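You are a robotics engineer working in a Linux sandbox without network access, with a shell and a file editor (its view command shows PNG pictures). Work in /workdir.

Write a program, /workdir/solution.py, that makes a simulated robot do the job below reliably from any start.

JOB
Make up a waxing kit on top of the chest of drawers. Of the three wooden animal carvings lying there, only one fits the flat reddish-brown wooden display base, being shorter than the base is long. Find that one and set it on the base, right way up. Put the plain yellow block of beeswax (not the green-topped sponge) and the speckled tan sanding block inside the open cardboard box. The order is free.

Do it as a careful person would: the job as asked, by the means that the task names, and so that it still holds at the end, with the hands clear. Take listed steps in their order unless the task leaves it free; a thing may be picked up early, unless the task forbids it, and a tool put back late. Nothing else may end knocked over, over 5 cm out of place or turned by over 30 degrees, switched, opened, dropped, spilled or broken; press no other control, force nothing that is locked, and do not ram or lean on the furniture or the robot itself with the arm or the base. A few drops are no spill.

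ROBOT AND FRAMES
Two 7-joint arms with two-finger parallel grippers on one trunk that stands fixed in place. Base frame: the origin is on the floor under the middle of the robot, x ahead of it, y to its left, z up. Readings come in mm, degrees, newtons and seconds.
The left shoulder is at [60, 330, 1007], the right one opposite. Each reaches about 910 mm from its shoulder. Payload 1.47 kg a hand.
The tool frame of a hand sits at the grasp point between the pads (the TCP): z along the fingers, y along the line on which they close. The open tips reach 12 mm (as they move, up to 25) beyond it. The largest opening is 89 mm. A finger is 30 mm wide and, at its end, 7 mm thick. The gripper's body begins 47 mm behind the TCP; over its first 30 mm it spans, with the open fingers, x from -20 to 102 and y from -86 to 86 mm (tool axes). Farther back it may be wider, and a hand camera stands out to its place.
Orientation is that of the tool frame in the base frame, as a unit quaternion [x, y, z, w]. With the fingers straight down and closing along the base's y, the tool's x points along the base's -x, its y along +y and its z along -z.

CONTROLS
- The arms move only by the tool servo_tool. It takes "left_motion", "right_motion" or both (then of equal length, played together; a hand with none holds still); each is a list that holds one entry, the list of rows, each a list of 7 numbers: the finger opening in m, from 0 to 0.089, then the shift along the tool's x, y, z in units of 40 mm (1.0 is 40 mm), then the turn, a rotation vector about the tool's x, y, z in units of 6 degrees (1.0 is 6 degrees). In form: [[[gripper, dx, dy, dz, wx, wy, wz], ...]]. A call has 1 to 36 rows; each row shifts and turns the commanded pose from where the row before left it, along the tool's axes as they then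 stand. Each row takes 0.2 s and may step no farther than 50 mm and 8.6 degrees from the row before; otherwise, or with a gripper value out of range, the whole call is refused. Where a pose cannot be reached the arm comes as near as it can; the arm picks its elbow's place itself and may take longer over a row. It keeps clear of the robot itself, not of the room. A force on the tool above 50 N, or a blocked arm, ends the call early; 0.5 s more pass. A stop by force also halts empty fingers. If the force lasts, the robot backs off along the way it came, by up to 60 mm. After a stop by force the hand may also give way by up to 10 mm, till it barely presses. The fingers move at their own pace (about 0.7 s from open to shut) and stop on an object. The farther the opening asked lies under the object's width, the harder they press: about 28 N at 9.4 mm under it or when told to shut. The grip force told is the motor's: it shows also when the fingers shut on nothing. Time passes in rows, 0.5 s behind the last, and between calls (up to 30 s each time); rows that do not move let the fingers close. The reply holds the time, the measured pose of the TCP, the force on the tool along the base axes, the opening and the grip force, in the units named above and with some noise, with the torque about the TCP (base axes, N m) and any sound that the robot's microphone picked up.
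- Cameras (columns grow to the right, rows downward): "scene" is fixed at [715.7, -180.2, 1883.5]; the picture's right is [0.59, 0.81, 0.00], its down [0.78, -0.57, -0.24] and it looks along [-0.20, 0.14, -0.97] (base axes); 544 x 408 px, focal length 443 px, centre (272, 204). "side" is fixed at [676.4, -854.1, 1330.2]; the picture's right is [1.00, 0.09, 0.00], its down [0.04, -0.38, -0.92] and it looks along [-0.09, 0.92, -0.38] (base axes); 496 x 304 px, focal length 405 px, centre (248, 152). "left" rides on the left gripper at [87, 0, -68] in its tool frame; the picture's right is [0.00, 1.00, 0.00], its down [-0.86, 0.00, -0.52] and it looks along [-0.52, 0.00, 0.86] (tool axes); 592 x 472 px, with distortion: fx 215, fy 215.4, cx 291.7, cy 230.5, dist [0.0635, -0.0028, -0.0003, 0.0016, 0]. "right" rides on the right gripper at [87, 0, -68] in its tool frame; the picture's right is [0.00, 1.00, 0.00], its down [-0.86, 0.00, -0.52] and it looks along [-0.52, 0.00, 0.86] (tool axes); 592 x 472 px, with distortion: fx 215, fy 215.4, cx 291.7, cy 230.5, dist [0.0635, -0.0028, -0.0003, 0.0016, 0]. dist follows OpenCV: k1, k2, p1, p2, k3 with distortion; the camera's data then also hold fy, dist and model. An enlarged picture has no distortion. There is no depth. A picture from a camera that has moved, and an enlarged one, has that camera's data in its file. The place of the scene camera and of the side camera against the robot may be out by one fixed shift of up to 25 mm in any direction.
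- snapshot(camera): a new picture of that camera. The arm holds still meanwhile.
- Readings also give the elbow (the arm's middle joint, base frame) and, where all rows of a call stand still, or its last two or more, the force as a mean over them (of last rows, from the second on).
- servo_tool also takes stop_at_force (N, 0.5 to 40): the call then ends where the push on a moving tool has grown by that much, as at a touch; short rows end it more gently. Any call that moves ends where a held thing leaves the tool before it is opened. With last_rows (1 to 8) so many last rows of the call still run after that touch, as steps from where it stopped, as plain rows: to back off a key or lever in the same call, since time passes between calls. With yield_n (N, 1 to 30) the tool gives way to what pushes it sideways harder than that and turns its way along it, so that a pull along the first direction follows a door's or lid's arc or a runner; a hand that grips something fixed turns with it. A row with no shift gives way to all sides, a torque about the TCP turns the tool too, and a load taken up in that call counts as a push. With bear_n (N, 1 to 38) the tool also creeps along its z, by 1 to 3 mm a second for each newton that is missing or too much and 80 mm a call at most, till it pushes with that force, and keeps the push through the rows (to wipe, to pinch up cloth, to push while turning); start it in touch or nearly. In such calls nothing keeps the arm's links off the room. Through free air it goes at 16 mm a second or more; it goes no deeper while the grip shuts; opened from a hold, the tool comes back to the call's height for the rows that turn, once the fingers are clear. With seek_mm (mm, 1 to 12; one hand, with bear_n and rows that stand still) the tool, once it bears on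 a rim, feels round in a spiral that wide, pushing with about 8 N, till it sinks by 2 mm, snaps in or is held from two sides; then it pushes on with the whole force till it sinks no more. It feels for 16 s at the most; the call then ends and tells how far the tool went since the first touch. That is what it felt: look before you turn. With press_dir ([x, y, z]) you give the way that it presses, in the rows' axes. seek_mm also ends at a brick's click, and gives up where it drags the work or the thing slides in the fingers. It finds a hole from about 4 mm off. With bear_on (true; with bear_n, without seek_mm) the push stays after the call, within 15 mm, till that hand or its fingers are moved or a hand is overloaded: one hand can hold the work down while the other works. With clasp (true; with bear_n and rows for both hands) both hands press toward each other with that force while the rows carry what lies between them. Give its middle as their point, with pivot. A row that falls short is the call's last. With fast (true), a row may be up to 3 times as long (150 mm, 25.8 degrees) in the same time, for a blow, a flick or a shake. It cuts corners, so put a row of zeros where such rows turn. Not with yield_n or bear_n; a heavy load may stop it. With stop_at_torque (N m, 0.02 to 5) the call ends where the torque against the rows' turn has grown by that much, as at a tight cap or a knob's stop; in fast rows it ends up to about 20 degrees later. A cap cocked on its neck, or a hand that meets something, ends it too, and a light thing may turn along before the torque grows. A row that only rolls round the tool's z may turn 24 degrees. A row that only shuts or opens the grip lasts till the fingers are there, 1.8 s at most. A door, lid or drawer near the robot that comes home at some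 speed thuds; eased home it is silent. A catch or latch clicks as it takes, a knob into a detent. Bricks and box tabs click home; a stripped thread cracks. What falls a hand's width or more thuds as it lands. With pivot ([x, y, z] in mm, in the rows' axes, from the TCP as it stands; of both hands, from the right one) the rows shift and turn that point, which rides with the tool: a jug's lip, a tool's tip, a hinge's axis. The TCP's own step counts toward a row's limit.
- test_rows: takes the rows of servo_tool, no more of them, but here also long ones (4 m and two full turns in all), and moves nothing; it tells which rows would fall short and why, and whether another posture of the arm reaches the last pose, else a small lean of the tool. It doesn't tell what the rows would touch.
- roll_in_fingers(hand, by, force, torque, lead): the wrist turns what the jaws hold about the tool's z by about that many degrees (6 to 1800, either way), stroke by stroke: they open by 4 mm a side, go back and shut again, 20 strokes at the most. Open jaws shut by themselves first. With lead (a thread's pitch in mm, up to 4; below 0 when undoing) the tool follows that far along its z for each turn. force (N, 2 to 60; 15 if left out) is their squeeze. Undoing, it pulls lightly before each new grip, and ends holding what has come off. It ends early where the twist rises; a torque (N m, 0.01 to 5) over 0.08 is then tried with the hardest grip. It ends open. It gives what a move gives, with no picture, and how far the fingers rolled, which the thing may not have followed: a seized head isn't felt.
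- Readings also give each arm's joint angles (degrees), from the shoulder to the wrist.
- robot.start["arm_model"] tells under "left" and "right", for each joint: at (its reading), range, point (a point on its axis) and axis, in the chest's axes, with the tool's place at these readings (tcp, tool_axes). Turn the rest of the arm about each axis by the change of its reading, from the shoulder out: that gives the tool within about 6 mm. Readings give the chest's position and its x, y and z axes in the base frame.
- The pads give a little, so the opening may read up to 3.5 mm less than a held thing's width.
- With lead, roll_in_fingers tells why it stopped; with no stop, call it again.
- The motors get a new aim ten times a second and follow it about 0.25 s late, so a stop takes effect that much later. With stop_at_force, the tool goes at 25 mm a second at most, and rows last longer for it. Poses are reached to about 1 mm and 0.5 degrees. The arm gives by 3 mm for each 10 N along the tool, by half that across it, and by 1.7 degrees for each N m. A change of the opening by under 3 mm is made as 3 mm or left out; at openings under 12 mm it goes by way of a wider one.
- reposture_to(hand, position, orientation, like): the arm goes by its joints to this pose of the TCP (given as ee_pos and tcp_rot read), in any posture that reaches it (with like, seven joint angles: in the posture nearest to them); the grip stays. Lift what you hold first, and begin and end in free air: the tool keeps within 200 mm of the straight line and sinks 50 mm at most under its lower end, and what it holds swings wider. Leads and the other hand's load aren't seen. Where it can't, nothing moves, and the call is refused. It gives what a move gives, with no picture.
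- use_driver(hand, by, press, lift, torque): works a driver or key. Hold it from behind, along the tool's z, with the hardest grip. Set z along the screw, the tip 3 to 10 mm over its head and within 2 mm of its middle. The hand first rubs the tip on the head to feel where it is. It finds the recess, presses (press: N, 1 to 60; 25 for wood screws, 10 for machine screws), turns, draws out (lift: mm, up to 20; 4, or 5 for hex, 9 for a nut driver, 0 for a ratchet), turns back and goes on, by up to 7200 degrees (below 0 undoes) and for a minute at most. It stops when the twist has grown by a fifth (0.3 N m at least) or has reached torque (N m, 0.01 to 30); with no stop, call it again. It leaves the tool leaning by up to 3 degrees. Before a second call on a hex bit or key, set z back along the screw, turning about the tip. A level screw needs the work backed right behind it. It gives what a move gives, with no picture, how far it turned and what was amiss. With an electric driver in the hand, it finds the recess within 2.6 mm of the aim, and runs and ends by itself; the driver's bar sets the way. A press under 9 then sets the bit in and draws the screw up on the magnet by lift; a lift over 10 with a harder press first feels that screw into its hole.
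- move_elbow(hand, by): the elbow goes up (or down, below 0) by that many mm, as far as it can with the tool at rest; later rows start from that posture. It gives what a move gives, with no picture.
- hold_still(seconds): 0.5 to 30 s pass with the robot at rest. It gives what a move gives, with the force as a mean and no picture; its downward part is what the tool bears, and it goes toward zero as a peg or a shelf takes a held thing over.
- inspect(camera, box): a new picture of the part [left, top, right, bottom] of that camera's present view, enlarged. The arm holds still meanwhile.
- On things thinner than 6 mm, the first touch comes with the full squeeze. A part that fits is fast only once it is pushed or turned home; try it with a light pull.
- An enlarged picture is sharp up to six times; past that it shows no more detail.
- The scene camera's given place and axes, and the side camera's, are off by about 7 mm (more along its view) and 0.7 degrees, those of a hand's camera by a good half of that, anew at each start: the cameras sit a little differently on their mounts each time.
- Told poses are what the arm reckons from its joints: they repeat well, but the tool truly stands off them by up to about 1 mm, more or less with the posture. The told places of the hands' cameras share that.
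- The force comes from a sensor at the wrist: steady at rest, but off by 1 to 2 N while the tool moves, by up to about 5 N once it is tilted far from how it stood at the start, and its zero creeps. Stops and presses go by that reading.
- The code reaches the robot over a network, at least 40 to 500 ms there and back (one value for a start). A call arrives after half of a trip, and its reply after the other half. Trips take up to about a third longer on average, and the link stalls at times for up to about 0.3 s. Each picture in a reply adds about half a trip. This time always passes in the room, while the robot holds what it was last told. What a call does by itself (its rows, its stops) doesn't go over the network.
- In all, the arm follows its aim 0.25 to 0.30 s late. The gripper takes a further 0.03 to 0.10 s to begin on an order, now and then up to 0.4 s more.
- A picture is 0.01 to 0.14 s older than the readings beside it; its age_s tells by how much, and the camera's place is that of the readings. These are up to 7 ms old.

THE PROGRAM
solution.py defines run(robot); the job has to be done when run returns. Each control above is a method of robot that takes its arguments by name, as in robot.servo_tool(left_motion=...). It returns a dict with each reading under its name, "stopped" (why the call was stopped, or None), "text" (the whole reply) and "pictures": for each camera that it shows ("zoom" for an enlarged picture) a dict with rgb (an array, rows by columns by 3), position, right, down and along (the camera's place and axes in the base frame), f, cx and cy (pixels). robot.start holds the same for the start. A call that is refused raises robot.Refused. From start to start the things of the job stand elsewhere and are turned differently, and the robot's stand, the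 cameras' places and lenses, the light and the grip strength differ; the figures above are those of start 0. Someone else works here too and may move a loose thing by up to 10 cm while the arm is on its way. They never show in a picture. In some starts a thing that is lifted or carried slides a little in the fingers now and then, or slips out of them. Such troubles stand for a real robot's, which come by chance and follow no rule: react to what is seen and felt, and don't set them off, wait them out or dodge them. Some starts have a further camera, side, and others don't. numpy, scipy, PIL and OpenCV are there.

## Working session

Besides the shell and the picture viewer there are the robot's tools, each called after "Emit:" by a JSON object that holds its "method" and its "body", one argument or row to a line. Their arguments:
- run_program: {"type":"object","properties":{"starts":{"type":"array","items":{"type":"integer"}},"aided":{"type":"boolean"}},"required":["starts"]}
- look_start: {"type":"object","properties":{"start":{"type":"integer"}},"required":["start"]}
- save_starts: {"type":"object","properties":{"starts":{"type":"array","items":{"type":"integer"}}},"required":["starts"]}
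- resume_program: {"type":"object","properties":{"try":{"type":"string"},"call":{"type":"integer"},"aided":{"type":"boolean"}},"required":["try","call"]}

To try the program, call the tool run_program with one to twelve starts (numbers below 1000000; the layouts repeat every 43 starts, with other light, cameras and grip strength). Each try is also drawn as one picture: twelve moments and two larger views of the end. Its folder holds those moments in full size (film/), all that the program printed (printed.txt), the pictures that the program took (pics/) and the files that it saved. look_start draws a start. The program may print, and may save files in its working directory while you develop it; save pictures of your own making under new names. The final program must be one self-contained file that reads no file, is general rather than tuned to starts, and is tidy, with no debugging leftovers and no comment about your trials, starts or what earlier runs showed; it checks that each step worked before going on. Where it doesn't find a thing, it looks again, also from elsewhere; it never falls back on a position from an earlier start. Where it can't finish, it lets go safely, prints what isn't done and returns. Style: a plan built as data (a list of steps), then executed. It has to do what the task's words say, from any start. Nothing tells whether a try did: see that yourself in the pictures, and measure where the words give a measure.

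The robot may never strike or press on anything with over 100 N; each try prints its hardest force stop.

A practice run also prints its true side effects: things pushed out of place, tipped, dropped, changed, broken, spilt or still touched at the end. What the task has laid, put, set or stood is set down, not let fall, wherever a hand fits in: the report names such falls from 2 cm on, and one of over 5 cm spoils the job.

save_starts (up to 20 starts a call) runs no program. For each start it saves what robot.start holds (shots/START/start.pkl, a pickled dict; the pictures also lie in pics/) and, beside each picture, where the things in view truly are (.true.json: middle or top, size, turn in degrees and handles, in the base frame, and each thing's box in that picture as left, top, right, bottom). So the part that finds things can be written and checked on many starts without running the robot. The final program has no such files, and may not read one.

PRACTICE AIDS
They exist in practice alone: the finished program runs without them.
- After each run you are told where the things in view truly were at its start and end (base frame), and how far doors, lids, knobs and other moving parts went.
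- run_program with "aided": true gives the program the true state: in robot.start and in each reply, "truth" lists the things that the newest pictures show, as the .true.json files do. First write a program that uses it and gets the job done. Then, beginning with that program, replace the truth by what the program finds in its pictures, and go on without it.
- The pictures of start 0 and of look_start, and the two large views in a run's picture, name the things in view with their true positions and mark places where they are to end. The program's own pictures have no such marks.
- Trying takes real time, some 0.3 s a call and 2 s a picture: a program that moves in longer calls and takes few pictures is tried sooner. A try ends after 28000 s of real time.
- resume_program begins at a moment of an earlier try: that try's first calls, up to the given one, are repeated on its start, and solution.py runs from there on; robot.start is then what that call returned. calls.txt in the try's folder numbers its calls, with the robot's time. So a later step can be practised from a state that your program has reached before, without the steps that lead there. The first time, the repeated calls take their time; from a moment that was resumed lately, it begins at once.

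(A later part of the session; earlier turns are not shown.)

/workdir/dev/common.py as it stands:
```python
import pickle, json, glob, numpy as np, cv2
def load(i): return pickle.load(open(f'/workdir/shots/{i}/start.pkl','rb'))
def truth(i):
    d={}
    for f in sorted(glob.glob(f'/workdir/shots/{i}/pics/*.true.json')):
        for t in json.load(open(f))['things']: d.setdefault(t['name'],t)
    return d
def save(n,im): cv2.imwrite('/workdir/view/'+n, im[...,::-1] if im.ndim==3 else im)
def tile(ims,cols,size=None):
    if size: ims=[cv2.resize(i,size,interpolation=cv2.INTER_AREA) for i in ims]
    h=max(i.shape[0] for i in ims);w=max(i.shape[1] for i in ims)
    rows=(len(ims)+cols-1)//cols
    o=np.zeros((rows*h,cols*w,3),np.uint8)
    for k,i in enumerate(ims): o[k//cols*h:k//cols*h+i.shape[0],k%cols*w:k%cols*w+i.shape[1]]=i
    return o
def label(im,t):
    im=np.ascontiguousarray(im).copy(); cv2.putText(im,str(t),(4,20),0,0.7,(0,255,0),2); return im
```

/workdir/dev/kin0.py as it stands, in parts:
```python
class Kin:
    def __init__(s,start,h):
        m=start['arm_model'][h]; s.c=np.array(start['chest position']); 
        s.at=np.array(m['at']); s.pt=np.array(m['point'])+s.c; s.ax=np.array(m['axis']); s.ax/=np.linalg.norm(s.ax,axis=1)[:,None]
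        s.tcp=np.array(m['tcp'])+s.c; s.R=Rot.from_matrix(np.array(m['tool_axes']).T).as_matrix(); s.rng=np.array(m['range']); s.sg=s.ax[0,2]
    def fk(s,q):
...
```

```bash
cd /workdir/dev/src; cat > a_geom.py <<'EOF'
"""Make up a waxing kit on the chest of drawers.

The carving that fits goes on the display base; the beeswax and the sanding block go on the
floor of the box. Where the box stands too far off for a hand to reach down into it, it is
drawn nearer by a flap and slid back to its place afterwards.

Lengths are in mm and angles in degrees. A pose is a 4 x 4 matrix in the base frame.
"""
from dataclasses import dataclass, field, replace
from functools import lru_cache
from itertools import product

import cv2
import numpy as np
from scipy import ndimage, sparse
from scipy.sparse.csgraph import dijkstra
from scipy.spatial.transform import Rotation

TOP = 860.0                                    # height of the chest's top
SIZES = {'wax': (80, 50, 25), 'sand': (110, 62, 30), 'base': (120, 85, 20), 'box': (216, 126, 74)}
WORDS = {'wax': 'beeswax', 'sand': 'sanding block', 'base': 'display base', 'box': 'box',
         'carving': 'carving that fits the base'}
CARD = 3.0                                     # thickness of the box's walls, floor and flaps
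FLAPS = [(110, 77, 59, 63), (65, 82, 103.5, 61)] * 2   # hinge's distance and height, half width, length
SHOULDERS = {'left': np.array([60.0, 330.0, 1007.0]), 'right': np.array([60.0, -330.0, 1007.0])}
OPEN = 88.8                                    # widest opening of the fingers
STANDOFF = 60.0                                # straight run along the fingers before a grasp
FINGERS_DOWN = np.diag([1.0, -1.0, -1.0, 1.0])


class Trouble(Exception):
    """A step did not go as planned."""


# ---------------------------------------------------------------- poses and solids

def pose(x=0.0, y=0.0, z=0.0, yaw=0.0, pitch=0.0, roll=0.0):
    """A pose from a place and angles; arrays of them give an array of poses."""
    values = np.stack(np.broadcast_arrays(x, y, z, yaw, pitch, roll), -1).astype(float)
    flat = values.reshape(-1, 6)
    out = np.tile(np.eye(4), (len(flat), 1, 1))
    out[:, :3, :3] = Rotation.from_euler('ZYX', flat[:, 3:], degrees=True).as_matrix()
    out[:, :3, 3] = flat[:, :3]
    return out.reshape(values.shape[:-1] + (4, 4))


def hand_pose(x, y, z, yaw, tilt, roll=0.0):
    """Fingers down with the camera's side toward yaw; tilt leans the fingertips that way."""
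    return pose(x, y, z, yaw, -tilt, roll) @ FINGERS_DOWN


def apply(frame, points):
    return np.asarray(points, float) @ np.swapaxes(frame[..., :3, :3], -1, -2) + frame[..., None, :3, 3]


def wrap(angle, period=360.0):
    return (angle + period / 2) % period - period / 2


def bearing(vector):
    return np.degrees(np.arctan2(vector[..., 1], vector[..., 0]))


def yaw_of(frame):
    return bearing(frame[..., :3, 0])


def apart(a, b):
    """Distance and angle between two poses."""
    turn = Rotation.from_matrix(a[:3, :3].T @ b[:3, :3]).magnitude()
    return np.linalg.norm(a[:3, 3] - b[:3, 3]), np.degrees(turn)


def between(a, b, step, turn):
    """Evenly spaced poses after a up to b, at most step and turn apart."""
    distance, angle = apart(a, b)
    count = max(1, int(np.ceil(max(distance / step, angle / turn))))
    share = np.arange(1, count + 1)[:, None] / count
    axis = Rotation.from_matrix(a[:3, :3].T @ b[:3, :3]).as_rotvec()
    out = np.tile(np.eye(4), (count, 1, 1))
    out[:, :3, :3] = a[:3, :3] @ Rotation.from_rotvec(axis * share).as_matrix()
    out[:, :3, 3] = a[:3, 3] + (b[:3, 3] - a[:3, 3]) * share
    return out


def backed_off(tool, by=STANDOFF):
    return tool @ pose(z=-by)


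def corners(half):
    return np.array(list(product((-1, 1), repeat=len(half)))) * np.asarray(half, float)


def dotted(line, step):
    """Points along a broken line."""
    line = np.asarray(line, float)
    return np.concatenate([np.linspace(a, b, int(np.linalg.norm(b - a) / step) + 2)
                           for a, b in zip(line, line[1:])])


def clearance(points, solids):
    """Least distance from the points to the solids, each a pose and three half sizes."""
    points = points.reshape(-1, 3)
    least = np.inf
    for frame, half in solids:
        out = np.abs((points - frame[:3, 3]) @ frame[:3, :3]) - half
        least = min(least, (np.linalg.norm(np.maximum(out, 0), axis=1) + np.minimum(out.max(1), 0)).min())
    return least


def gap(a, size_a, b, size_b):
    """Gap between two rectangles on the top (below 0: overlap); a and b may be arrays of poses."""
    offset = b[..., :2, 3] - a[..., :2, 3]
    sides = [frame[..., :2, k] * size[k] / 2 for frame, size in ((a, size_a), (b, size_b)) for k in (0, 1)]
    widest = -np.inf
    for axis in (frame[..., :2, k] for frame in (a, b) for k in (0, 1)):
        span = sum(np.abs((side * axis).sum(-1)) for side in sides)
        widest = np.maximum(widest, np.abs((offset * axis).sum(-1)) - span)
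    return widest


@dataclass
class Thing:
    """Something on the top. Its pose is at the middle of its foot, x along its length."""
    name: str
    at: np.ndarray
    size: tuple
    leans: np.ndarray = field(default_factory=lambda: np.full(4, 11.0))   # of a box's flaps
    waist: float = 0.0                         # width of a carving's body
    grip_at: float = 0.0                       # where along a carving the fingers have room

    @property
    def xy(self):
        return self.at[:2, 3]

    def flap(self, k):
        """Pose of a flap's hinge in the box's frame: x outward, z up along the flap."""
        return pose(yaw=90 * k) @ pose(FLAPS[k][0], 0, FLAPS[k][1], pitch=self.leans[k])

    def solids(self):
        half = np.array(self.size) / 2
        if self.name != 'box':
            return [(self.at @ pose(z=half[2]), half)]
        parts = []
        for k, (_, _, width, length) in enumerate(FLAPS):
            wall = pose(yaw=90 * k) @ pose(half[k % 2] - CARD / 2, 0, half[2])
            parts += [(wall, (CARD / 2, half[1 - k % 2], half[2])),
                      (self.flap(k) @ pose(z=length / 2), (CARD / 2, width, length / 2))]
        return [(self.at @ part, np.array(half)) for part, half in parts]

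    def outline(self):
        """Points along the edges of its foot, in its own frame."""
        ring = corners(np.array(self.size[:2]) / 2)[[0, 1, 3, 2, 0]]
        return dotted(np.c_[ring, np.zeros(5)], 8)


# ---------------------------------------------------------------- the hand's shape and reach

def fingertip(opening):
    """How far the fingertips reach beyond the TCP."""
    return np.sqrt(55 ** 2 - (opening / 2 - 9) ** 2) - 29.9


@lru_cache(None)
def hand_points(opening):
    """Points on the edges of fingers, knuckles, body, wrist, camera and plug, in the tool frame."""
    pad, tip = opening / 2, fingertip(opening)
    bend = np.arcsin((pad - 9) / 55) + np.radians(27)
    knuckle = (6.5, 35 + 56.4 * np.sin(bend), 56.4 * np.cos(bend) - 90.9)
    fourfold = [[(15, pad, tip), (15, pad + 7, tip), (15, pad + 7, tip - 9), (13, pad + 17, tip - 46)],
                [(7, pad + 15, tip - 12), (7, pad + 31, tip - 57), knuckle, (6.5, 45, -95)],
                [(25, 0, -48), (25, 40, -48), (38, 35, -155), (35, 35, -280)],
                [(20, 52, -60), (20, 52, -170)]]
    twofold = [[(76, 12, -82), (95, 12, -68), (110, 12, -88), (91, 12, -101), (37, 12, -125)],
               [(-32, 17, -86), (-56, 17, -86), (-56, 17, -123)]]
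    points = [dotted(line, 7) * (x, y, 1) for line in fourfold for x in (1, -1) for y in (1, -1)]
    points += [dotted(line, 7) * (1, y, 1) for line in twofold for y in (1, 0, -1)]
    return np.concatenate(points)


def slack(hand, tool):
    """How much farther the arm could stretch at these poses; below 0 they are out of reach."""
    axis = tool[..., :3, 2]
    to_shoulder = SHOULDERS[hand] - (tool[..., :3, 3] - 247 * axis)
    along = (to_shoulder * axis).sum(-1)
    across = np.linalg.norm(to_shoulder - along[..., None] * axis, axis=-1)
    wrist_room = (150 - np.abs(wrist_turn(hand, tool))) * 3
    return np.minimum(649 - np.hypot(along, across - 76), wrist_room)


def outward(hand, xy):
    return bearing(xy - SHOULDERS[hand][:2])


def wrist_turn(hand, tool):
    return wrap(yaw_of(tool) - outward(hand, tool[..., :2, 3]))


def nearer_hand(xy):
    return min(SHOULDERS, key=lambda hand: np.linalg.norm(xy - SHOULDERS[hand][:2]))


def within_reach(hand, tool):
    """The pose, leaned outward and then drawn in as far as the arm needs to reach it."""
    tool, way = tool.copy(), pose(yaw=outward(hand, tool[:2, 3]))
    lean = (way @ pose(pitch=-2) @ way.T)[:3, :3]
    for _ in range(60):
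        if slack(hand, tool) > 15:
            break
        if tool[:3, 2] @ way[:3, 0] < 0.7:
            tool[:3, :3] = lean @ tool[:3, :3]
        else:
            tool[:3, 3] -= 5 * way[:3, 0]
    return tool


def posture(model, chest, tool):
    """Joint angles for a pose, with the elbow up and the arm as little twisted as can be."""
    rest, limits = np.array(model['at']), np.array(model['range'])
    origins, axes = np.array(model['point']) + chest, np.array(model['axis'], float)
    axes /= np.linalg.norm(axes, axis=1, keepdims=True)
    tool_at_rest = np.eye(4)
    tool_at_rest[:3, :3], tool_at_rest[:3, 3] = np.array(model['tool_axes']).T, model['tcp'] + chest
    heading = bearing(backed_off(tool, 200)[:3, 3] - origins[0])
    sense = np.sign(axes[0, 2])
    plain = np.array([sense * heading, 30, 0, 80, 0, 60, -sense * wrap(yaw_of(tool) - heading)])
    joints = plain.copy()
    for _ in range(60):
        chain, links = np.eye(4), []
        for origin, axis, angle in zip(origins, axes, np.radians(joints - rest)):
            links.append((apply(chain, [origin])[0], chain[:3, :3] @ axis))
            turn = np.eye(4)
            turn[:3, :3] = Rotation.from_rotvec(axis * angle).as_matrix()
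            turn[:3, 3] = origin - turn[:3, :3] @ origin
            chain = chain @ turn
        now = chain @ tool_at_rest
        error = np.r_[tool[:3, 3] - now[:3, 3], 200 * Rotation.from_matrix(tool[:3, :3] @ now[:3, :3].T).as_rotvec()]
        jacobian = np.array([np.r_[np.cross(axis, now[:3, 3] - origin), 200 * axis] for origin, axis in links]).T
        inverse = jacobian.T @ np.linalg.inv(jacobian @ jacobian.T + 50 * np.eye(6))
        untwist = np.radians(plain - joints) * (0, 0, 0.3, 0, 0.1, 0, 0)
        change = np.degrees(inverse @ (error - jacobian @ untwist) + untwist)
        joints = np.clip(joints + change / max(1, np.abs(change).max() / 15), limits[:, 0] + 3, limits[:, 1] - 3)
    return joints
EOF
cat > c_plan.py <<'EOF'


# ---------------------------------------------------------------- planning

@dataclass
class Grasp:
    """A hand's pose in the frame of the thing it takes, and the thing's width between the pads."""
    hand: str
    tool: np.ndarray
    width: float
    opening: float


@dataclass
class Packing:
    """How a block goes into the box. The knuckles are wider than the box, so it goes in askew."""
    tilt: float
    grip_at: float
    way: list                                  # along, across, height above the floor, turn


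PACKING = {'sand': Packing(15, 20, [(-25, 0, 95, 25), (-25, 0, 55, 25), (-40, 0, 48, 40), (-40, 0, 0, 40)]),
           'wax': Packing(20, 14, [(46, 0, 95, 47), (46, 0, 55, 47), (57, 4, 45, 47), (57, 4, 0, 47)])}
STACKING = [(-25, 0, 95, 40), (-25, 0, 55, 40), (-38, 0, 48, 40), (-38, 0, 30, 40)]
SIDES = list(product((0, 180), (1, -1)))       # the box may be filled from either end, askew either way
HAND_ROOM = (pose(x=25), (170, 190))           # what the hand takes up round a block, clear of the box
BOX_ROOM = (250, 165)                          # the box with its flaps


def take_across(hand, thing, turn, tilt, grip_at, depth, roll=0.0, spare=18.0):
    """The grasp whose fingertips end depth under the top of a thing, closing across it."""
    width = thing.waist or thing.size[1 - turn // 90 % 2]
    tips = pose(yaw=turn) @ hand_pose(grip_at, 0, thing.size[2] - depth, 0, tilt, roll)
    return Grasp(hand, backed_off(tips, fingertip(width)), width, min(OPEN, width + spare))


def packing_grasp(hand, block, turn):
    how = PACKING[block.name]
    return take_across(hand, block, turn, how.tilt, how.grip_at, 13)


def way_in(way, side):
    """The poses of a block on its way into the box, in the box's frame."""
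    along, across, height, turn = np.array(way, float).T
    end, sense = side
    return pose(yaw=end) @ pose(along, sense * across, height + CARD, sense * turn)


def packing_slack(hand, box_at, side, names):
    """How much reach is to spare all along the way in, with the box at these poses."""
    tools = np.concatenate([way_in(PACKING[name].way, side)
                            @ packing_grasp(hand, Thing(name, pose(), SIZES[name]), 0).tool for name in names])
    return np.min([slack(hand, box_at @ tool) for tool in tools], axis=0)


class World:
    """What is known of the things on the top, and the moves that are possible among them."""

    def __init__(self):
        self.things = {}
        self.edges = np.zeros((0, 3))          # of the top: outward normal and distance

    def __getitem__(self, name):
        if name not in self.things:
            raise Trouble(f'the {WORDS[name]} was not found')
        return self.things[name]

    def others(self, *names):
        return [thing for name, thing in self.things.items() if name not in names]

    def solids(self, *left_out):
        return [solid for thing in self.others(*left_out) for solid in thing.solids()]

    def overhang(self, at, size):
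        """How far a rectangle at these poses sticks out over each edge of the top."""
        points = apply(at, np.c_[corners(np.array(size[:2]) / 2), np.zeros(4)])
        return (points[..., :2] @ self.edges[:, :2].T - self.edges[:, 2]).max(-2)

    def in_box(self, name):
        if name not in self.things or 'box' not in self.things:
            return False
        return gap(self['box'].at, (200, 110), self[name].at, (1, 1)) < 0

    def loose_blocks(self):
        return [name for name in PACKING if not self.in_box(name)]

    def has_room(self, grasp, at, *left_out, margin=4.0):
        """Whether the open hand can come straight to this grasp on a thing at that pose."""
        tools = backed_off(at @ grasp.tool, np.array([0, 0.5, 1]) * STANDOFF)
        if slack(grasp.hand, tools).min() < 2 * margin:
            return False
        if apply(tools[0], hand_points(grasp.width))[:, 2].min() < TOP + 1.5:
            return False
        solids = [solid for thing in self.others(*left_out) if thing.size[2] > 3 for solid in thing.solids()]
        return clearance(apply(tools, hand_points(grasp.opening)), solids) > margin

    def route(self, hand, start, goal, points, *left_out):
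        """The lowest way from start to goal that keeps the hand and its load clear of everything."""
        solids = self.solids(*left_out)
        best = (-np.inf, None)
        for height in np.arange(max(start[2, 3], goal[2, 3]), TOP + 420, 15):
            ends = [pose(z=height - end[2, 3]) @ end for end in (start, goal)]
            if abs(wrist_turn(hand, start) - wrist_turn(hand, goal)) > 120:
                middle = (start[:2, 3] + goal[:2, 3]) / 2
                ends.insert(1, hand_pose(*middle, height, outward(hand, middle), 20))
            ends = [within_reach(hand, end) for end in ends]
            tools = np.concatenate([ends[0][None]] + [between(a, b, 12, 6) for a, b in zip(ends, ends[1:])])
            swept = apply(tools, points)
            room = min(clearance(swept, solids), swept[..., 2].min() - TOP - 10)
            if room > 14:
                return ends + [goal]
            best = max(best, (room, ends + [goal]), key=lambda entry: entry[0])
        if best[1] is None:
            return [goal]
        raise Trouble('there is no clear way for the hand')

    # -- the carving

    def mounting(self):
        """A grasp on the carving and a pose for it on the base, lengthwise if the arm can."""
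        carving, base = self['carving'], self['base']
        hands = sorted(SHOULDERS, key=lambda hand: hand != nearer_hand(base.xy))
        for askew, hand, tilt in product((0, 12, 25, 90, 40, 75, 55), hands, (25, 35, 45, 15)):
            for turn, end, sense in product((0, 180), (0, 180), (1, -1)):
                grasp = carving_grasp(hand, carving, turn, tilt)
                place = base.at @ pose(z=base.size[2], yaw=end + sense * askew)
                if (self.has_room(grasp, place, 'carving', 'base', margin=6)
                        and self.has_room(grasp, carving.at, 'carving', margin=5)
                        and max(abs(wrist_turn(hand, at @ grasp.tool)) for at in (place, carving.at)) < 100):
                    return grasp, place
        raise Trouble('there is no room for the hand to move the carving')

    # -- the blocks

    def grasp_to_pack(self, hand, name, margin=4.0):
        """The packing grasp on a block as it lies, or None."""
        block = self[name]
        if block.size != SIZES[name]:
            return None
        grasps = sorted((packing_grasp(hand, block, turn) for turn in (0, 180)),
                        key=lambda grasp: abs(wrist_turn(hand, block.at @ grasp.tool)))
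        return next((grasp for grasp in grasps if self.has_room(grasp, block.at, name, margin=margin)), None)

    def shifting(self, name, hand, box_way):
        """A grasp on a block and a free place from where that hand can pack it, off the box's way."""
        block, box = self[name], self['box']
        reach, side, turn = np.meshgrid(np.arange(380, 720, 15), np.arange(-60, 61, 2), np.arange(-90, 91, 15))
        heading = np.radians(outward(hand, box_way[-1][:2, 3]) + side.ravel())
        x, y = SHOULDERS[hand][:2, None] + reach.ravel() * np.array([np.cos(heading), np.sin(heading)])
        spots = pose(x, y, TOP, np.degrees(heading) + turn.ravel())
        spots = spots[self.overhang(spots, block.size).max(-1) < -8]
        free = slack(hand, spots @ packing_grasp(hand, block, 0).tool) > 30
        for at in box_way[::2]:
            free &= gap(spots, block.size, at, box.size) > 30
        for at in (box.at, box_way[-1]):
            free &= gap(spots @ HAND_ROOM[0], HAND_ROOM[1], at, BOX_ROOM) > 5
        for other in self.others(name, 'box'):
            flat = other.size[2] <= 3
            free &= gap(spots, np.add(block.size, (0, 0 if flat else 50, 0)), other.at, other.size) > 12
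            if other.name in PACKING:
                free &= gap(spots, block.size, other.at, np.add(other.size, (0, 50, 0))) > 12
        spots = spots[free]
        cost = np.linalg.norm(spots[:, :2, 3] - block.xy, axis=1) + 2 * np.abs(wrist_turn(hand, spots))
        spots = spots[np.argsort(cost + 3 * np.maximum(0, 30 + self.overhang(spots, block.size).max(-1)))]
        for picker, grasp, level in self.grasps_to_shift(name):
            for spot in spots[slack(picker, spots @ level.tool) > 15][:12]:
                if self.has_room(level, spot, name):
                    return grasp, level, spot
        return None

    def grasps_to_shift(self, name):
        """Grasps on a block, plainest first, each with the level grasp that it leads to."""
        block = self[name]
        hands = sorted(SHOULDERS, key=lambda hand: hand != nearer_hand(block.xy))
        for roll, spare, turn, tilt, back, hand in product((0, 7, -7, 14, -14), (18, 9), (0, 180, 90, 270),
                                                           (15, 0, 30, 42), (0, 15), hands):
            depth = block.size[2] - 4 - 15 * np.sin(np.radians(tilt)) - 38 * abs(np.sin(np.radians(roll)))
            depth = min(depth, 20)
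            grasp = take_across(hand, block, turn, tilt, -back, depth, roll, spare)
            if grasp.width < OPEN - 6 and self.has_room(grasp, block.at, name):
                level = take_across(hand, block, turn, tilt, -back, depth, 0, 10)
                for end in (0, 180):
                    yield hand, grasp, replace(level, tool=pose(yaw=end) @ level.tool)

    # -- the box

    def pinches(self):
        """Grasps on the box's flaps, with the fingers in the flap's plane."""
        box = self['box']
        found = []
        for k, sense, tilt, hand in product(range(4), (1, -1), (25, 44), SHOULDERS):
            for back in (12,) if k % 2 == 0 else (0, 55):
                tool = box.flap(k) @ hand_pose(0, -sense * back, 53, 90 * sense, tilt)
                found.append((k, Grasp(hand, tool, CARD, 32.0)))
        return found

    def pinch_slack(self, k, pinch, box_at):
        """The reach to spare for a pinch; flaps that face away, toward the wall, are left alone."""
        tools = box_at @ pinch.tool
        facing = wrap(yaw_of(box_at) + 90 * k - outward(pinch.hand, tools[..., :2, 3]))
        room = np.minimum(slack(pinch.hand, tools), slack(pinch.hand, backed_off(tools)))
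        return np.where((np.abs(facing) > 50) & (np.abs(wrist_turn(pinch.hand, tools)) < 115), room, -np.inf)

    def box_ways(self, home, left_out):
        """The shortest ways on which the box can slide from home, on a grid of poses.

        Returns the poses, the cost of getting to each and a function that gives the way there.
        """
        size, step = self['box'].size, 12.0
        grid = np.meshgrid(np.arange(-30, 31), np.arange(-30, 31), np.arange(-6, 7), indexing='ij')
        x, y, turn = (axis.ravel() for axis in grid)
        poses = pose(home[0, 3] + step * x, home[1, 3] + step * y, TOP, yaw_of(home) + 9 * turn)
        start = len(poses) // 2
        usable = (self.overhang(poses, size) <= np.maximum(self.overhang(home, size) + 2, -12)).all(-1)
        tight = np.zeros(len(poses))
        for other in self.others('box', *left_out):
            room = gap(poses, size, other.at, other.size)
            usable &= room >= min(room[start] - 1, 12)
            tight = np.maximum(tight, 1 - room / 35)
        usable[usable] = np.max([self.pinch_slack(k, pinch, poses[usable]) for k, pinch in self.pinches()], 0) > 14
        usable[start] = True
        index = np.pad(np.where(usable, np.arange(len(poses)), -1).reshape(grid[0].shape), 1, constant_values=-1)
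        links = []
        for move in product((-1, 0, 1), repeat=3):
            there = np.roll(index, move, (0, 1, 2))
            both = (index >= 0) & (there >= 0)
            length = step * np.linalg.norm(np.multiply(move, (1, 1, 1.5)))
            links.append((index[both], there[both], length * (1 + 2 * tight[there[both]])))
        source, target, length = (np.concatenate(part) for part in zip(*links))
        graph = sparse.csr_matrix((length, (source, target)), shape=(len(poses),) * 2)
        cost, previous = dijkstra(graph, indices=start, return_predecessors=True)

        def way_to(node):
            nodes = [node]
            while nodes[-1] != start:
                nodes.append(previous[nodes[-1]])
            return poses[nodes[::-1]]

        return poses, cost + 60 * tight, way_to

    def loading(self):
        """Where to draw the box so that the blocks can be packed, and what to shift beforehand.

        Returns the box's way there and a shifting (name, grasp, level grasp, spot) or None.
        """
        loose = self.loose_blocks()
        packed = [name for name in PACKING if name not in loose]
        choices = [[]] + [[name] for name in loose] + [loose] * (len(loose) > 1)
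        plans = []
        for shifted in choices:
            poses, cost, way_to = self.box_ways(self['box'].at, shifted + packed)
            for hand in SHOULDERS:
                staying = [name for name in loose if name not in shifted]
                bare = World()
                bare.things = {name: thing for name, thing in self.things.items() if name not in shifted + ['box']}
                grasps = {name: bare.grasp_to_pack(hand, name, margin=6) for name in staying}
                if None in grasps.values():
                    continue
                nodes = np.flatnonzero(np.isfinite(cost))
                nodes = nodes[np.max([packing_slack(hand, poses[nodes], side, loose) for side in self.sides()], 0) > 20]
                for name, grasp in grasps.items():
                    turned = self[name].at @ pose(yaw=yaw_of(grasp.tool)) @ HAND_ROOM[0]
                    nodes = nodes[gap(poses[nodes], BOX_ROOM, turned, HAND_ROOM[1]) > 0]
                nodes = nodes[np.argsort(cost[nodes])]
                plans += [(cost[node] + 200 * len(shifted), hand, shifted, way_to(node))
                          for node in nodes[[k for k in (0, 10, 40, 150, 500) if k < len(nodes)]]]
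        for _, hand, shifted, way in sorted(plans, key=lambda plan: plan[0]):
            for order in (shifted, shifted[::-1]):
                trial, moves = World(), []
                trial.things, trial.edges = dict(self.things), self.edges
                for name in order:
                    move = trial.shifting(name, hand, way)
                    if move:
                        moves.append((name, *move))
                        trial.things[name] = replace(self[name], at=move[2])
                if len(moves) == len(order):
                    return way, moves[0] if moves else None
        raise Trouble('the box cannot be brought within reach')

    def sides(self):
        """The ways to fill the box that go with how a block already lies in it."""
        for name in PACKING:
            if self.in_box(name):
                lies = np.linalg.inv(self['box'].at) @ self[name].at

                def misfit(side):
                    meant = way_in(PACKING[name].way, side)[-1]
                    return apart(lies, meant)[0] + abs(wrap(yaw_of(lies) - yaw_of(meant), 180))

                return [min(SIDES, key=misfit)]
        return SIDES


def carving_grasp(hand, carving, turn, tilt):
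    """Across the body, with the fingers' lowest corner just above the top, between the limbs."""
    lean = np.radians(tilt)
    grip_at = (carving.grip_at if turn == 0 else -carving.grip_at) + 15 * np.cos(lean) - 5
    return take_across(hand, carving, turn, tilt, grip_at, carving.size[2] - 3 - 15 * np.sin(lean), spare=16)
EOF
cd ..; python3 -c "
from common import *
s=load(0); print(s.keys()); print(s['arm_model']['left'])
import pickle
v=pickle.load(open('/workdir/runs/007_start0/views.pkl','rb'))
save('g.png',tile([v[i][3]['rgb'] for i in (0,1,2,7,8,4)],3,(592,472)))
"
```

```text
dict_keys(['stopped', 'text', 'time_s', 'left_ee_pos', 'left_tcp_rot', 'left_force', 'left_wrist_torque', 'left_grip_width', 'left_grip_force', 'left_joint angles', 'left_elbow', 'right_ee_pos', 'right_tcp_rot', 'right_force', 'right_wrist_torque', 'right_grip_width', 'right_grip_force', 'right_joint angles', 'right_elbow', 'chest position', 'chest axes', 'pictures', 'arm_model'])
{'at': [47.12, -9.76, -10.76, 80.64, -1.92, 108.95, -144.16], 'range': [[-175.0, 175.0], [-116.0, 118.0], [-175.0, 175.0], [-3.0, 181.0], [-175.0, 175.0], [-95.0, 178.0], [-175.0, 175.0]], 'point': [[60.0, 330.0, 0.0], [60.0, 330.0, 0.0], [26.2, 366.4, 288.8], [68.0, 335.8, 297.5], [311.6, 162.8, 481.9], [311.6, 162.8, 481.9], [373.1, 118.2, 384.9]], 'axis': [[0.0, 0.0, -1.0], [0.7328, 0.6805, 0.0], [0.1154, -0.1243, -0.9855], [0.5947, 0.8033, -0.0317], [-0.7663, 0.5545, -0.3246], [0.5862, 0.8101, 0.0], [0.0001, -0.0001, 1.0]], 'slides': [False, False, False, False, False, False, False], 'tcp': [373.1, 118.2, 235.1], 'tool_axes': [[-1.0, 0.0008, 0.0001], [0.0008, 1.0, 0.0001], [-0.0001, 0.0001, -1.0]]}
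```

View /workdir/view/g.png

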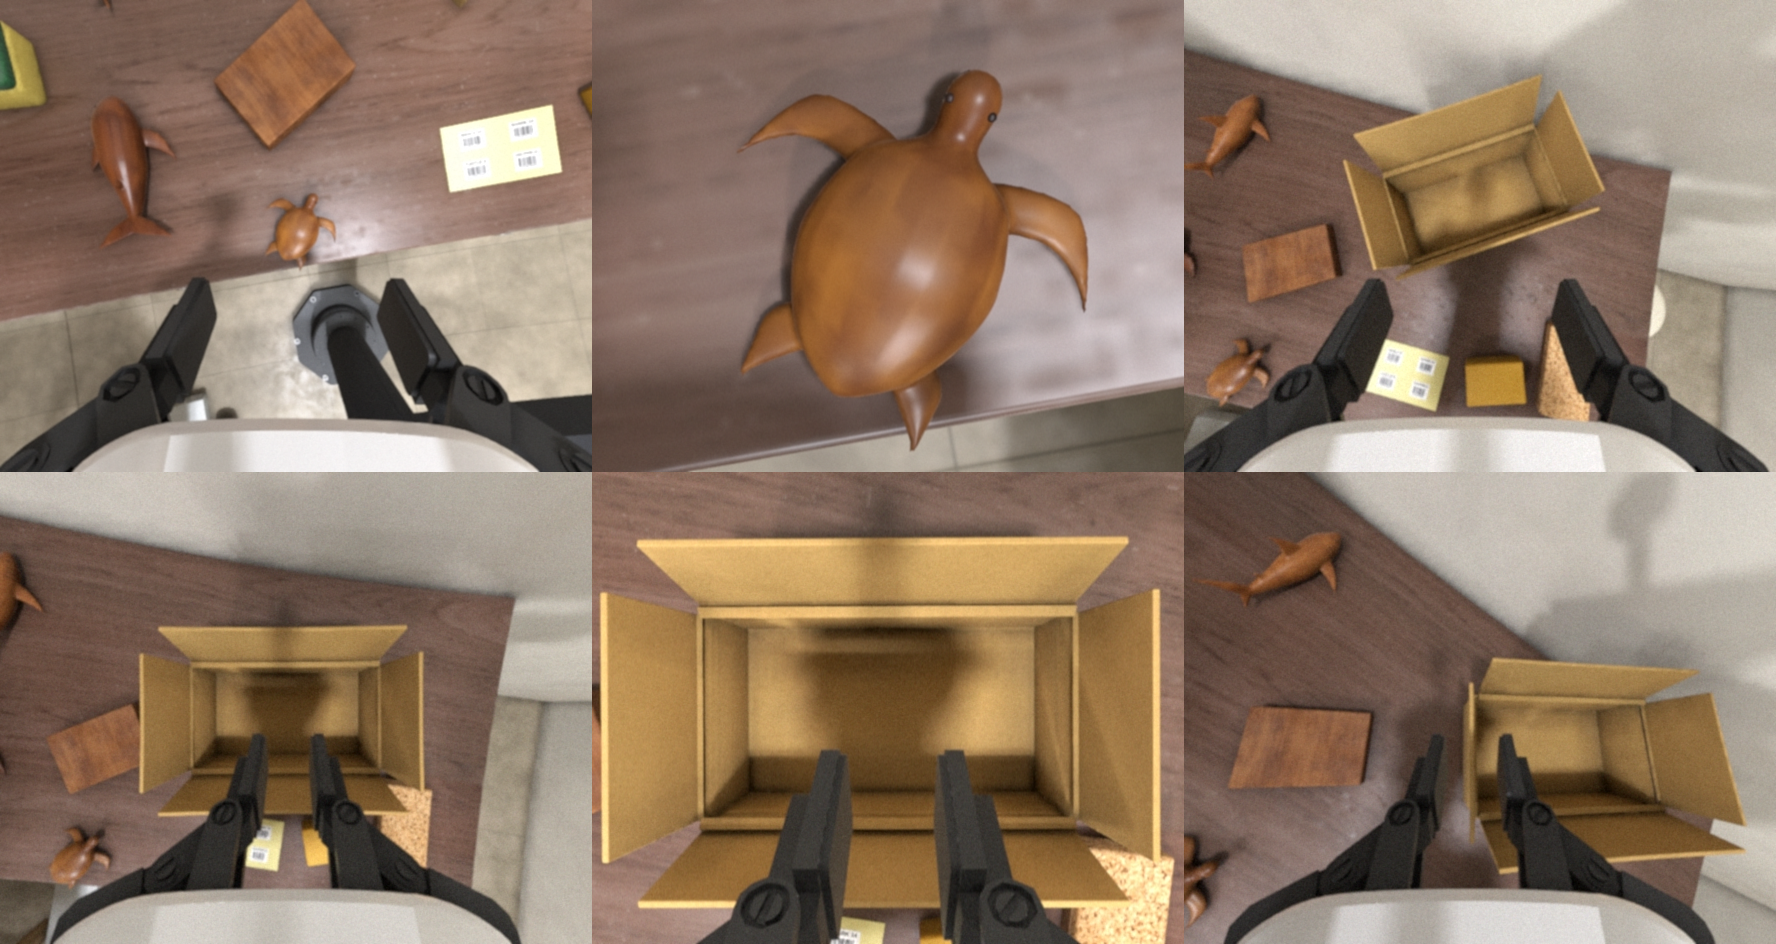

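```bash
cd /workdir/dev/src; cat > d_exec.py <<'EOF'


# ---------------------------------------------------------------- moving an arm

class Arm:
    """One arm with its gripper and camera."""

    def __init__(self, robot, hand):
        self.robot, self.hand = robot, hand
        self.order = OPEN                      # the opening asked of the fingers
        self.load = None                       # name of what it holds, and its grasp
        self.parked = False
        self.note(robot.start)
        self.mount = camera_mount(robot.start['pictures'][hand], self.width)

    def note(self, reply):
        self.at = np.eye(4)
        self.at[:3, :3] = Rotation.from_quat(reply[f'{self.hand}_tcp_rot']).as_matrix()
        self.at[:3, 3] = reply[f'{self.hand}_ee_pos']
        self.width = reply[f'{self.hand}_grip_width']
        return reply['stopped']

    def play(self, rows, **options):
        motion = [[[self.order / 1000, *map(float, row)] for row in rows]]
        return self.note(self.robot.servo_tool(**{f'{self.hand}_motion': motion}, **options))

    def move(self, tools, step=30.0, turn=6.0, touch=None):
        """Go through the poses. With touch (N), stop where something is met and return True."""
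        self.parked = False
        path = [self.at]
        for tool in tools:
            path += list(between(path[-1], tool, step, turn))
        steps = np.linalg.inv(path[:-1]) @ path[1:]
        rows = np.c_[steps[:, :3, 3] / 40, Rotation.from_matrix(steps[:, :3, :3]).as_rotvec(degrees=True) / 6]
        for first in range(0, len(rows), 36):
            stopped = self.play(rows[first:first + 36], **({'stop_at_force': touch} if touch else {}))
            DEBUG('move', self.hand, np.round(self.at[:3, 3]), np.round(apart(self.at, path[min(first + 36, len(rows))]), 1), round(self.width, 1), stopped)
            if self.load and self.width < self.load[1].width / 2:
                name, self.load = self.load[0], None
                raise Trouble(f'the {WORDS[name]} slipped out of the fingers')
            if stopped and touch:
                return True
            if stopped:
                raise Trouble(f'the {self.hand} arm was stopped: {stopped}')
        distance, angle = apart(self.at, path[-1])
        if distance > 8 or angle > 5:
            raise Trouble(f'the {self.hand} arm fell short by {distance:.0f} mm and {angle:.0f} degrees')
        return False

    def grip(self, opening):
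        self.order = float(min(opening, OPEN))
        self.play(np.zeros((1, 6)))
        DEBUG('grip', opening, self.width)
        return self.width

    def swing_to(self, tool):
        """Go by the joints to a pose in free air, ending with the elbow up."""
        start = self.robot.start
        joints = posture(start['arm_model'][self.hand], np.array(start['chest position']), tool)
        self.parked = False
        try:
            stopped = self.note(self.robot.reposture_to(
                hand=self.hand, position=tool[:3, 3].tolist(), like=joints.tolist(),
                orientation=Rotation.from_matrix(tool[:3, :3]).as_quat().tolist()))
        except self.robot.Refused as refusal:
            DEBUG('refused', refusal)
            self.move([tool])
            return
        DEBUG('swing', self.hand, np.round(self.at[:3, 3]), np.round(apart(self.at, tool), 1), stopped)
        if stopped:
            raise Trouble(f'the {self.hand} arm was stopped: {stopped}')

    def rise(self):
        """Straight up, to above the box's flaps."""
        if self.at[2, 3] < FREE_HEIGHT - 10:
            self.move([within_reach(self.hand, pose(z=FREE_HEIGHT - self.at[2, 3]) @ self.at)])

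    def park(self):
        if not self.parked:
            self.rise()
            side = np.sign(SHOULDERS[self.hand][1])
            self.swing_to(hand_pose(330, 300 * side, 1230, 0, 10))
            self.parked = True

    def settle(self):
        self.note(self.robot.hold_still(seconds=0.5))


FREE_HEIGHT = TOP + 225


# ---------------------------------------------------------------- the job

class Job:
    """The steps of the job. Each can be begun again after a mishap, and checks its own outcome."""

    def __init__(self, robot):
        self.robot = robot
        self.arms = {hand: Arm(robot, hand) for hand in SHOULDERS}
        self.world = World()
        self.home = None                       # where the box stood before it was drawn near

    def use(self, hand):
        for other in self.arms.values():
            if other.hand != hand:
                other.park()
        return self.arms[hand]

    def look_at(self, name, hand=None):
        """Look from straight above a thing, following it if it is not where it was."""
        for _ in range(3):
            xy = self.world[name].xy
            arm = self.use(hand or nearer_hand(xy))
            heading = outward(arm.hand, xy)
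            above = pose(*xy, yaw=heading) @ hand_pose(-45, 0, FREE_HEIGHT, 0, 31)
            arm.rise()
            arm.order = OPEN
            arm.swing_to(within_reach(arm.hand, above))
            if arm.width < OPEN - 3:
                arm.grip(OPEN)
            self.observe(arm, name)
            if np.linalg.norm(self.world[name].xy - xy) < 50:
                return

    def travel(self, arm, goal):
        points = hand_points(arm.load[1].width if arm.load else arm.order)
        if arm.load:
            name, grasp = arm.load
            points = np.r_[points, apply(np.linalg.inv(grasp.tool), self.world[name].outline())]
        arm.move(self.world.route(arm.hand, arm.at, goal, points, *(arm.load or ())[:1]))

    def approach(self, arm, name, tool):
        """Bring the hand to a pose given in a thing's frame, and look at that thing once more."""
        before = self.world[name].at
        self.travel(arm, within_reach(arm.hand, before @ tool))
        self.observe(arm, name)
        distance, angle = apart(before, self.world[name].at)
        return distance < 12 and angle < 12

    def take(self, name, grasp):
        arm = self.use(grasp.hand)
        if arm.at[2, 3] > FREE_HEIGHT + 50:
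            self.look_at(name, arm.hand)
        arm.order = grasp.opening
        if not self.approach(arm, name, backed_off(grasp.tool)):
            raise Trouble(f'the {WORDS[name]} is not where it was')
        tool = self.world[name].at @ grasp.tool
        arm.move([backed_off(tool, 45)])
        if arm.move([tool], step=4, touch=6) and apart(arm.at, tool)[0] > 3:
            raise Trouble(f'the fingers met something on the way to the {WORDS[name]}')
        width = arm.grip(0)
        if not grasp.width - (2 if name == 'box' else 8) < width < grasp.width + 5:
            raise Trouble(f'the fingers closed to {width:.0f} mm on the {WORDS[name]}')
        arm.load = name, grasp
        return arm

    def lift(self, arm):
        arm.move([backed_off(arm.at)], step=12)

    def lower(self, arm, tool):
        """Lower the load till it rests. Returns how far above the pose meant the hand has stopped."""
        way = tool[:3, 3] - arm.at[:3, 3]
        way /= np.linalg.norm(way)
        if not arm.move([pose(*(-10 * way)) @ tool], step=5, touch=7):
            arm.move([pose(*(3 * way)) @ tool], step=1.5, touch=4)
        DEBUG('lowered', np.round(arm.at[:3, 3] - tool[:3, 3], 1))
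        return arm.at[2, 3] - tool[2, 3]

    def let_go(self, arm, spare=7.0):
        name, grasp = arm.load
        arm.load = None
        arm.grip(max(grasp.width, arm.width) + spare)
        lies = arm.at @ np.linalg.inv(grasp.tool)
        self.world[name].at = pose(*lies[:2, 3], self.rest_height(name, lies), yaw_of(lies))

    def rest_height(self, name, at):
        base = self.world['base']
        if name == 'carving' and gap(base.at, base.size, at, (1, 1)) < 0:
            return TOP + base.size[2]
        return TOP + CARD if name != 'box' and gap(self.world['box'].at, SIZES['box'], at, (1, 1)) < 0 else TOP

    def set_down(self, arm, tool):
        self.travel(arm, backed_off(tool))
        self.lower(arm, tool)
        self.let_go(arm, 12)
        arm.move([backed_off(arm.at)], step=15)

    def slide_box(self, way):
        """Slide the box along the way, as far as one pinch on a flap can take it."""
        world, best = self.world, (-1, None)
        for k, pinch in world.pinches():
            room = np.minimum.accumulate(world.pinch_slack(k, pinch, way))
            length = int((room > 8).sum())
            if length > 1 and length + min(room[length - 1], 60) / 100 > best[0]:
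                best = length + min(room[length - 1], 60) / 100, k, pinch
        if best[1] is None:
            raise Trouble('no flap of the box can be reached')
        length, k, pinch = best
        on_flap = np.linalg.inv(world['box'].flap(k)) @ pinch.tool
        arm = self.take('box', pinch)
        pinch.tool = np.linalg.inv(world['box'].at) @ arm.at
        track = np.c_[way[:int(length), :2, 3], np.unwrap(yaw_of(way[:int(length)]), period=360)]
        track[1:-1] = (track[:-2] + track[1:-1] + track[2:]) / 3
        if arm.move(pose(track[1:, 0], track[1:, 1], TOP, track[1:, 2]) @ pinch.tool, step=6, turn=2.5, touch=14):
            raise Trouble('the box is held up on its way')
        self.let_go(arm, 24)
        arm.move([backed_off(arm.at)], step=15)
        self.look_at('box', arm.hand)

    # -- steps

    def mount_carving(self):
        world = self.world
        self.look_at('base')
        self.look_at('carving')
        grasp, place = world.mounting()
        on_base = np.linalg.inv(world['base'].at) @ place
        arm = self.take('carving', grasp)
        self.lift(arm)
        self.approach(arm, 'base', backed_off(on_base @ grasp.tool))
        self.set_down(arm, world['base'].at @ on_base @ grasp.tool)
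        self.look_at('base', arm.hand)

    def draw_box_near(self):
        world = self.world
        self.look_at('box')
        for _ in range(8):
            if self.packing_way(world.loose_blocks()):
                return
            way, shifting = world.loading()
            DEBUG('loading', np.round(way[-1][:2, 3]), round(yaw_of(way[-1])), len(way), shifting and (shifting[0], np.round(shifting[3][:2, 3])))
            if shifting:
                name, grasp, level, spot = shifting
                self.look_at(name, grasp.hand)
                arm = self.take(name, grasp)
                self.lift(arm)
                arm.load = name, level
                self.set_down(arm, spot @ level.tool)
                self.look_at(name, arm.hand)
            else:
                self.home = world['box'].at if self.home is None else self.home
                self.slide_box(way)

    def packing_way(self, names):
        """The hand and the side of the box with which these blocks can be packed now, or None."""
        world = self.world
        room, hand, side = max((packing_slack(hand, world['box'].at, side, names), hand, side)
                               for hand in SHOULDERS for side in world.sides())
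        return (hand, side) if room > 6 and all(world.grasp_to_pack(hand, name) for name in names) else None

    def pack(self, name):
        world = self.world
        self.look_at(name)
        hand, side = self.packing_way(world.loose_blocks())
        grasp = world.grasp_to_pack(hand, name)
        arm = self.take(name, grasp)
        self.lift(arm)
        way = way_in(PACKING[name].way, side) @ grasp.tool
        self.approach(arm, 'box', pose(z=70) @ way[0])
        tools = world['box'].at @ way
        arm.move([within_reach(hand, pose(z=70) @ tools[0]), tools[0]], step=12, turn=4)
        if arm.move(tools[1:3], step=5, turn=3, touch=8):
            raise Trouble(f'the {WORDS[name]} met the box on its way in')
        self.lower(arm, tools[3])
        self.let_go(arm)
        arm.move([tools[2], tools[0]], step=10, turn=4)
        self.look_at('box', hand)

    def return_box(self):
        world = self.world
        for _ in range(4):
            if self.home is None or np.max(np.divide(apart(self.home, world['box'].at), (12, 6))) < 1:
                return
            poses, cost, way_to = world.box_ways(self.home, list(PACKING))
            box = world['box']
            miss = np.linalg.norm(poses[:, :2, 3] - box.xy, axis=1) + 2 * np.abs(wrap(yaw_of(poses) - yaw_of(box.at)))
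            way = way_to(int(np.argmin(np.where(np.isfinite(cost), miss, np.inf))))[::-1]
            self.slide_box(np.concatenate([box.at[None], way[1:] if len(way) > 1 else way]))
EOF
cat > z_aided.py <<'EOF'

import pickle
LOG = open('debug.txt', 'w')
def DEBUG(*a): print(*a, file=LOG, flush=True)
def camera_mount(p, w): return None
NAMES = {'wooden turtle carving': 'carving', 'sanded display base': 'base', 'beeswax block': 'wax', 'sanding block': 'sand', 'small mailer box': 'box'}
DATA = []
class Aided(Job):
    def learn(self, truth):
        truth = truth['things'] if isinstance(truth, dict) else truth
        W = self.world
        for t in truth:
            n = NAMES.get(t['name'], t['name'])
            if any(a.load and a.load[0] == n for a in self.arms.values()): continue
            if n == 'box':
                old = W.things.get('box')
                W.things[n] = Thing(n, pose(*t['top'][:2], TOP, t['yaw']), SIZES[n])
                if old: W.things[n].leans = old.leans
            elif n == 'carving':
                W.things[n] = Thing(n, pose(*t['centre'][:2], t['foot_top_z'][0], t['yaw']), tuple(t['size']), waist=44., grip_at=-15.)
            elif n in SIZES:
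                W.things[n] = Thing(n, pose(*t['centre'][:2], t['foot_top_z'][0], t['yaw'] + 90 * (t['size'][0] < t['size'][1])), SIZES[n])
            elif 'carving' in n or 'pasteboard' in n:
                W.things[n] = Thing(n, pose(*t['centre'][:2], TOP, t['yaw']), tuple(t['size']))
        for t in truth:
            if 'flap' in t['name'] and 'box' in W.things:
                q = apply(np.linalg.inv(W['box'].at), [t['pivot']])[0]
                k = int(round(bearing(q) / 90)) % 4
                W['box'].leans[k] = t['now'] - 90
    def observe(self, arm, name=None):
        arm.settle()
        r = self.robot.snapshot(camera=arm.hand); p = r['pictures'][arm.hand]; z = None
        if name:
            d = self.world[name].at[:3, 3] - p['position']; dz = d @ p['along']
            u, v = p['cx'] + p['f'] * (d @ p['right']) / dz, p['cy'] + p['f'] * (d @ p['down']) / dz
            w = 215 * (230 if name == 'box' else 110) / dz
            box = [int(max(0, u - w)), int(max(0, v - w)), int(min(592, u + w)), int(min(472, v + w))]
            z = self.robot.inspect(camera=arm.hand, box=box)['pictures']['zoom']
        DATA.append(dict(hand=arm.hand, at=arm.at.copy(), width=arm.width, load=arm.load and (arm.load[0], arm.load[1].tool), name=name, pic=p, zoom=z, truth=r['truth']))
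        self.learn(r['truth'])
    def survey(self):
        for a in self.arms.values(): a.park()
        r = self.robot.snapshot(camera='scene'); self.learn(r['truth'])
        DATA.append(dict(hand='scene', name=None, pic=r['pictures']['scene'], truth=r['truth']))
        for h, s in (('left', 1), ('right', -1)):
            arm = self.use(h); arm.swing_to(hand_pose(600, 220 * s, 1200, 0, 38)); self.observe(arm)
        card = self.world.things.get('pasteboard of price labels')
        front = (card.xy[0] - 70) if card else 520
        self.world.edges = np.array([[-1, 0, -front], [1, 0, front + 510], [0, -1, 410], [0, 1, 590.]])

def run(robot):
    job = Aided(robot); job.learn(robot.start['truth'])
    try:
        job.survey()
        for step in (job.mount_carving, job.draw_box_near, lambda: job.pack('sand'), lambda: job.pack('wax'), job.return_box):
            DEBUG('== step'); step()
        for a in job.arms.values(): a.park()
    except Exception as e:
        import traceback; print(traceback.format_exc()[-600:])
    pickle.dump(dict(start={k: v for k, v in robot.start.items()}, data=DATA), open('data.pkl', 'wb'))
EOF
cat a_geom.py c_plan.py d_exec.py z_aided.py > /workdir/solution.py; cd /tmp && python3 -c "
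import sys; sys.path.insert(0,'/workdir'); import solution"
```

```text
(no output)
```

Emit:
{"method": "run_program", "body": {
  "starts": [0],
  "aided": true
}}

```text
start 0: the program ran to its end; ended at 17 s after 10 calls; force stops 0; side effects: none; picture: runs/008_start0/film.png
truly, at the start (base frame, mm): wooden turtle carving middle [541.0, 139.0, 872.0], turned -35.0 degrees; sanded display base middle [700.0, 126.0, 870.0], turned 31.0 degrees; beeswax block middle [618.0, -212.0, 872.0], turned -72.0 degrees; small mailer box top [854.0, -121.0, 863.0], turned 124.0 degrees; sanding block middle [658.0, -303.0, 875.0], turned 2.0 degrees; dolphin price label middle [572.0, -112.0, 861.0], turned -90.0 degrees; turtle price label middle [572.0, -62.0, 861.0], turned -90.0 degrees; pasteboard of price labels middle [588.0, -87.0, 861.0], turned 0.0 degrees; shark price label middle [604.0, -112.0, 861.0], turned -90.0 degrees; whale price label middle [604.0, -62.0, 861.0], turned -90.0 degrees
truly, at the end (base frame, mm): wooden turtle carving middle [541.0, 139.0, 872.0], turned -35.0 degrees; sanded display base middle [700.0, 126.0, 870.0], turned 31.0 degrees; beeswax block middle [618.0, -212.0, 872.0], turned -72.0 degrees; small mailer box top [854.0, -121.0, 863.0], turned 124.0 degrees; sanding block middle [658.0, -303.0, 875.0], turned 2.0 degrees; small mailer box back long flap middle [796.0, -160.0, 973.0], turned to 100.0 degrees (shut 0.0, open 110.0); shark price label middle [604.0, -112.0, 861.0], turned -90.0 degrees; dolphin price label middle [572.0, -112.0, 861.0], turned -90.0 degrees; small mailer box second short flap middle [789.0, -24.0, 968.0], turned to 102.0 degrees (shut 0.0, open 110.0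); pasteboard of price labels middle [588.0, -87.0, 861.0], turned 0.0 degrees; whale price label middle [604.0, -62.0, 861.0], turned -90.0 degrees; turtle price label middle [572.0, -62.0, 861.0], turned -90.0 degrees; small mailer box first short flap middle [918.0, -216.0, 969.0], turned to 98.0 degrees (shut 0.0, open 110.0); small mailer box front long flap middle [914.0, -80.0, 973.0], turned to 104.0 degrees (shut 0.0, open 110.0); small mailer box middle [854.0, -121.0, 897.0], turned 124.0 degrees
truly, parts that move: small mailer box second short flap turns from 0 (shut) to 110 (open) degrees: 102 at the start, 102 to 102 on the way, 102 at the end; small mailer box back long flap turns from 0 (shut) to 110 (open) degrees: 100 at the start, 100 to 100 on the way, 100 at the end; small mailer box first short flap turns from 0 (shut) to 110 (open) degrees: 98 at the start, 98 to 98 on the way, 98 at the end; small mailer box front long flap turns from 0 (shut) to 110 (open) degrees: 104 at the start, 104 to 104 on the way, 104 at the end
back (most recent call last):
  File "solution.py", line 873, in run
    job.survey()
    ~~~~~~~~~~^^
  File "solution.py", line 865, in survey
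    arm = self.use(h); arm.swing_to(hand_pose(600, 220 * s, 1200, 0, 38)); self.observe(arm)
                                                                           ~~~~~~~~~~~~^^^^^
  File "solution.py", line 859, in observe
    self.learn(r['truth'])
    ~~~~~~~~~~^^^^^^^^^^^^
  File "solution.py", line 836, in learn
    W.things[n] = Thing(n, pose(*t['top'][:2], TOP, t['yaw']), SIZES[n])
                                 ~^^^^^^^
KeyError: 'top'
```

```bash
cd /workdir/dev/src; sed -i "s/pose(\*t\['top'\]\[:2\]/pose(*t.get('top',t.get('centre'))[:2]/" z_aided.py; cat a_geom.py c_plan.py d_exec.py z_aided.py > /workdir/solution.py; wc -l *.py; cd /workdir; python3 -c "
import pickle
d=pickle.load(open('runs/008_start0/data.pkl','rb'))
for t in d['data'][1]['truth']: print(t if 'box' in t['name'] else t['name'])
"
```

```text
  243 a_geom.py
  298 c_plan.py
  278 d_exec.py
   60 z_aided.py
  879 total
wooden turtle carving
sanded display base
beeswax block
{'name': 'small mailer box', 'top': [854.0, -121.0, 863.0], 'size': [210.0, 120.0], 'yaw': 124.0}
sanding block
wooden stock whale carving
{'name': 'small mailer box second short flap', 'centre': [789.0, -24.0, 968.0], 'handles': [[786.0, -20.0, 991.0]], 'moves': 'turns', 'axis': [-0.83, -0.56, 0.0], 'pivot': [793.0, -30.0, 937.0], 'now': 102.0, 'shut_open': [0.0, 110.0]}
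dish sponge
wooden reef shark carving
whale price label
turtle price label
```

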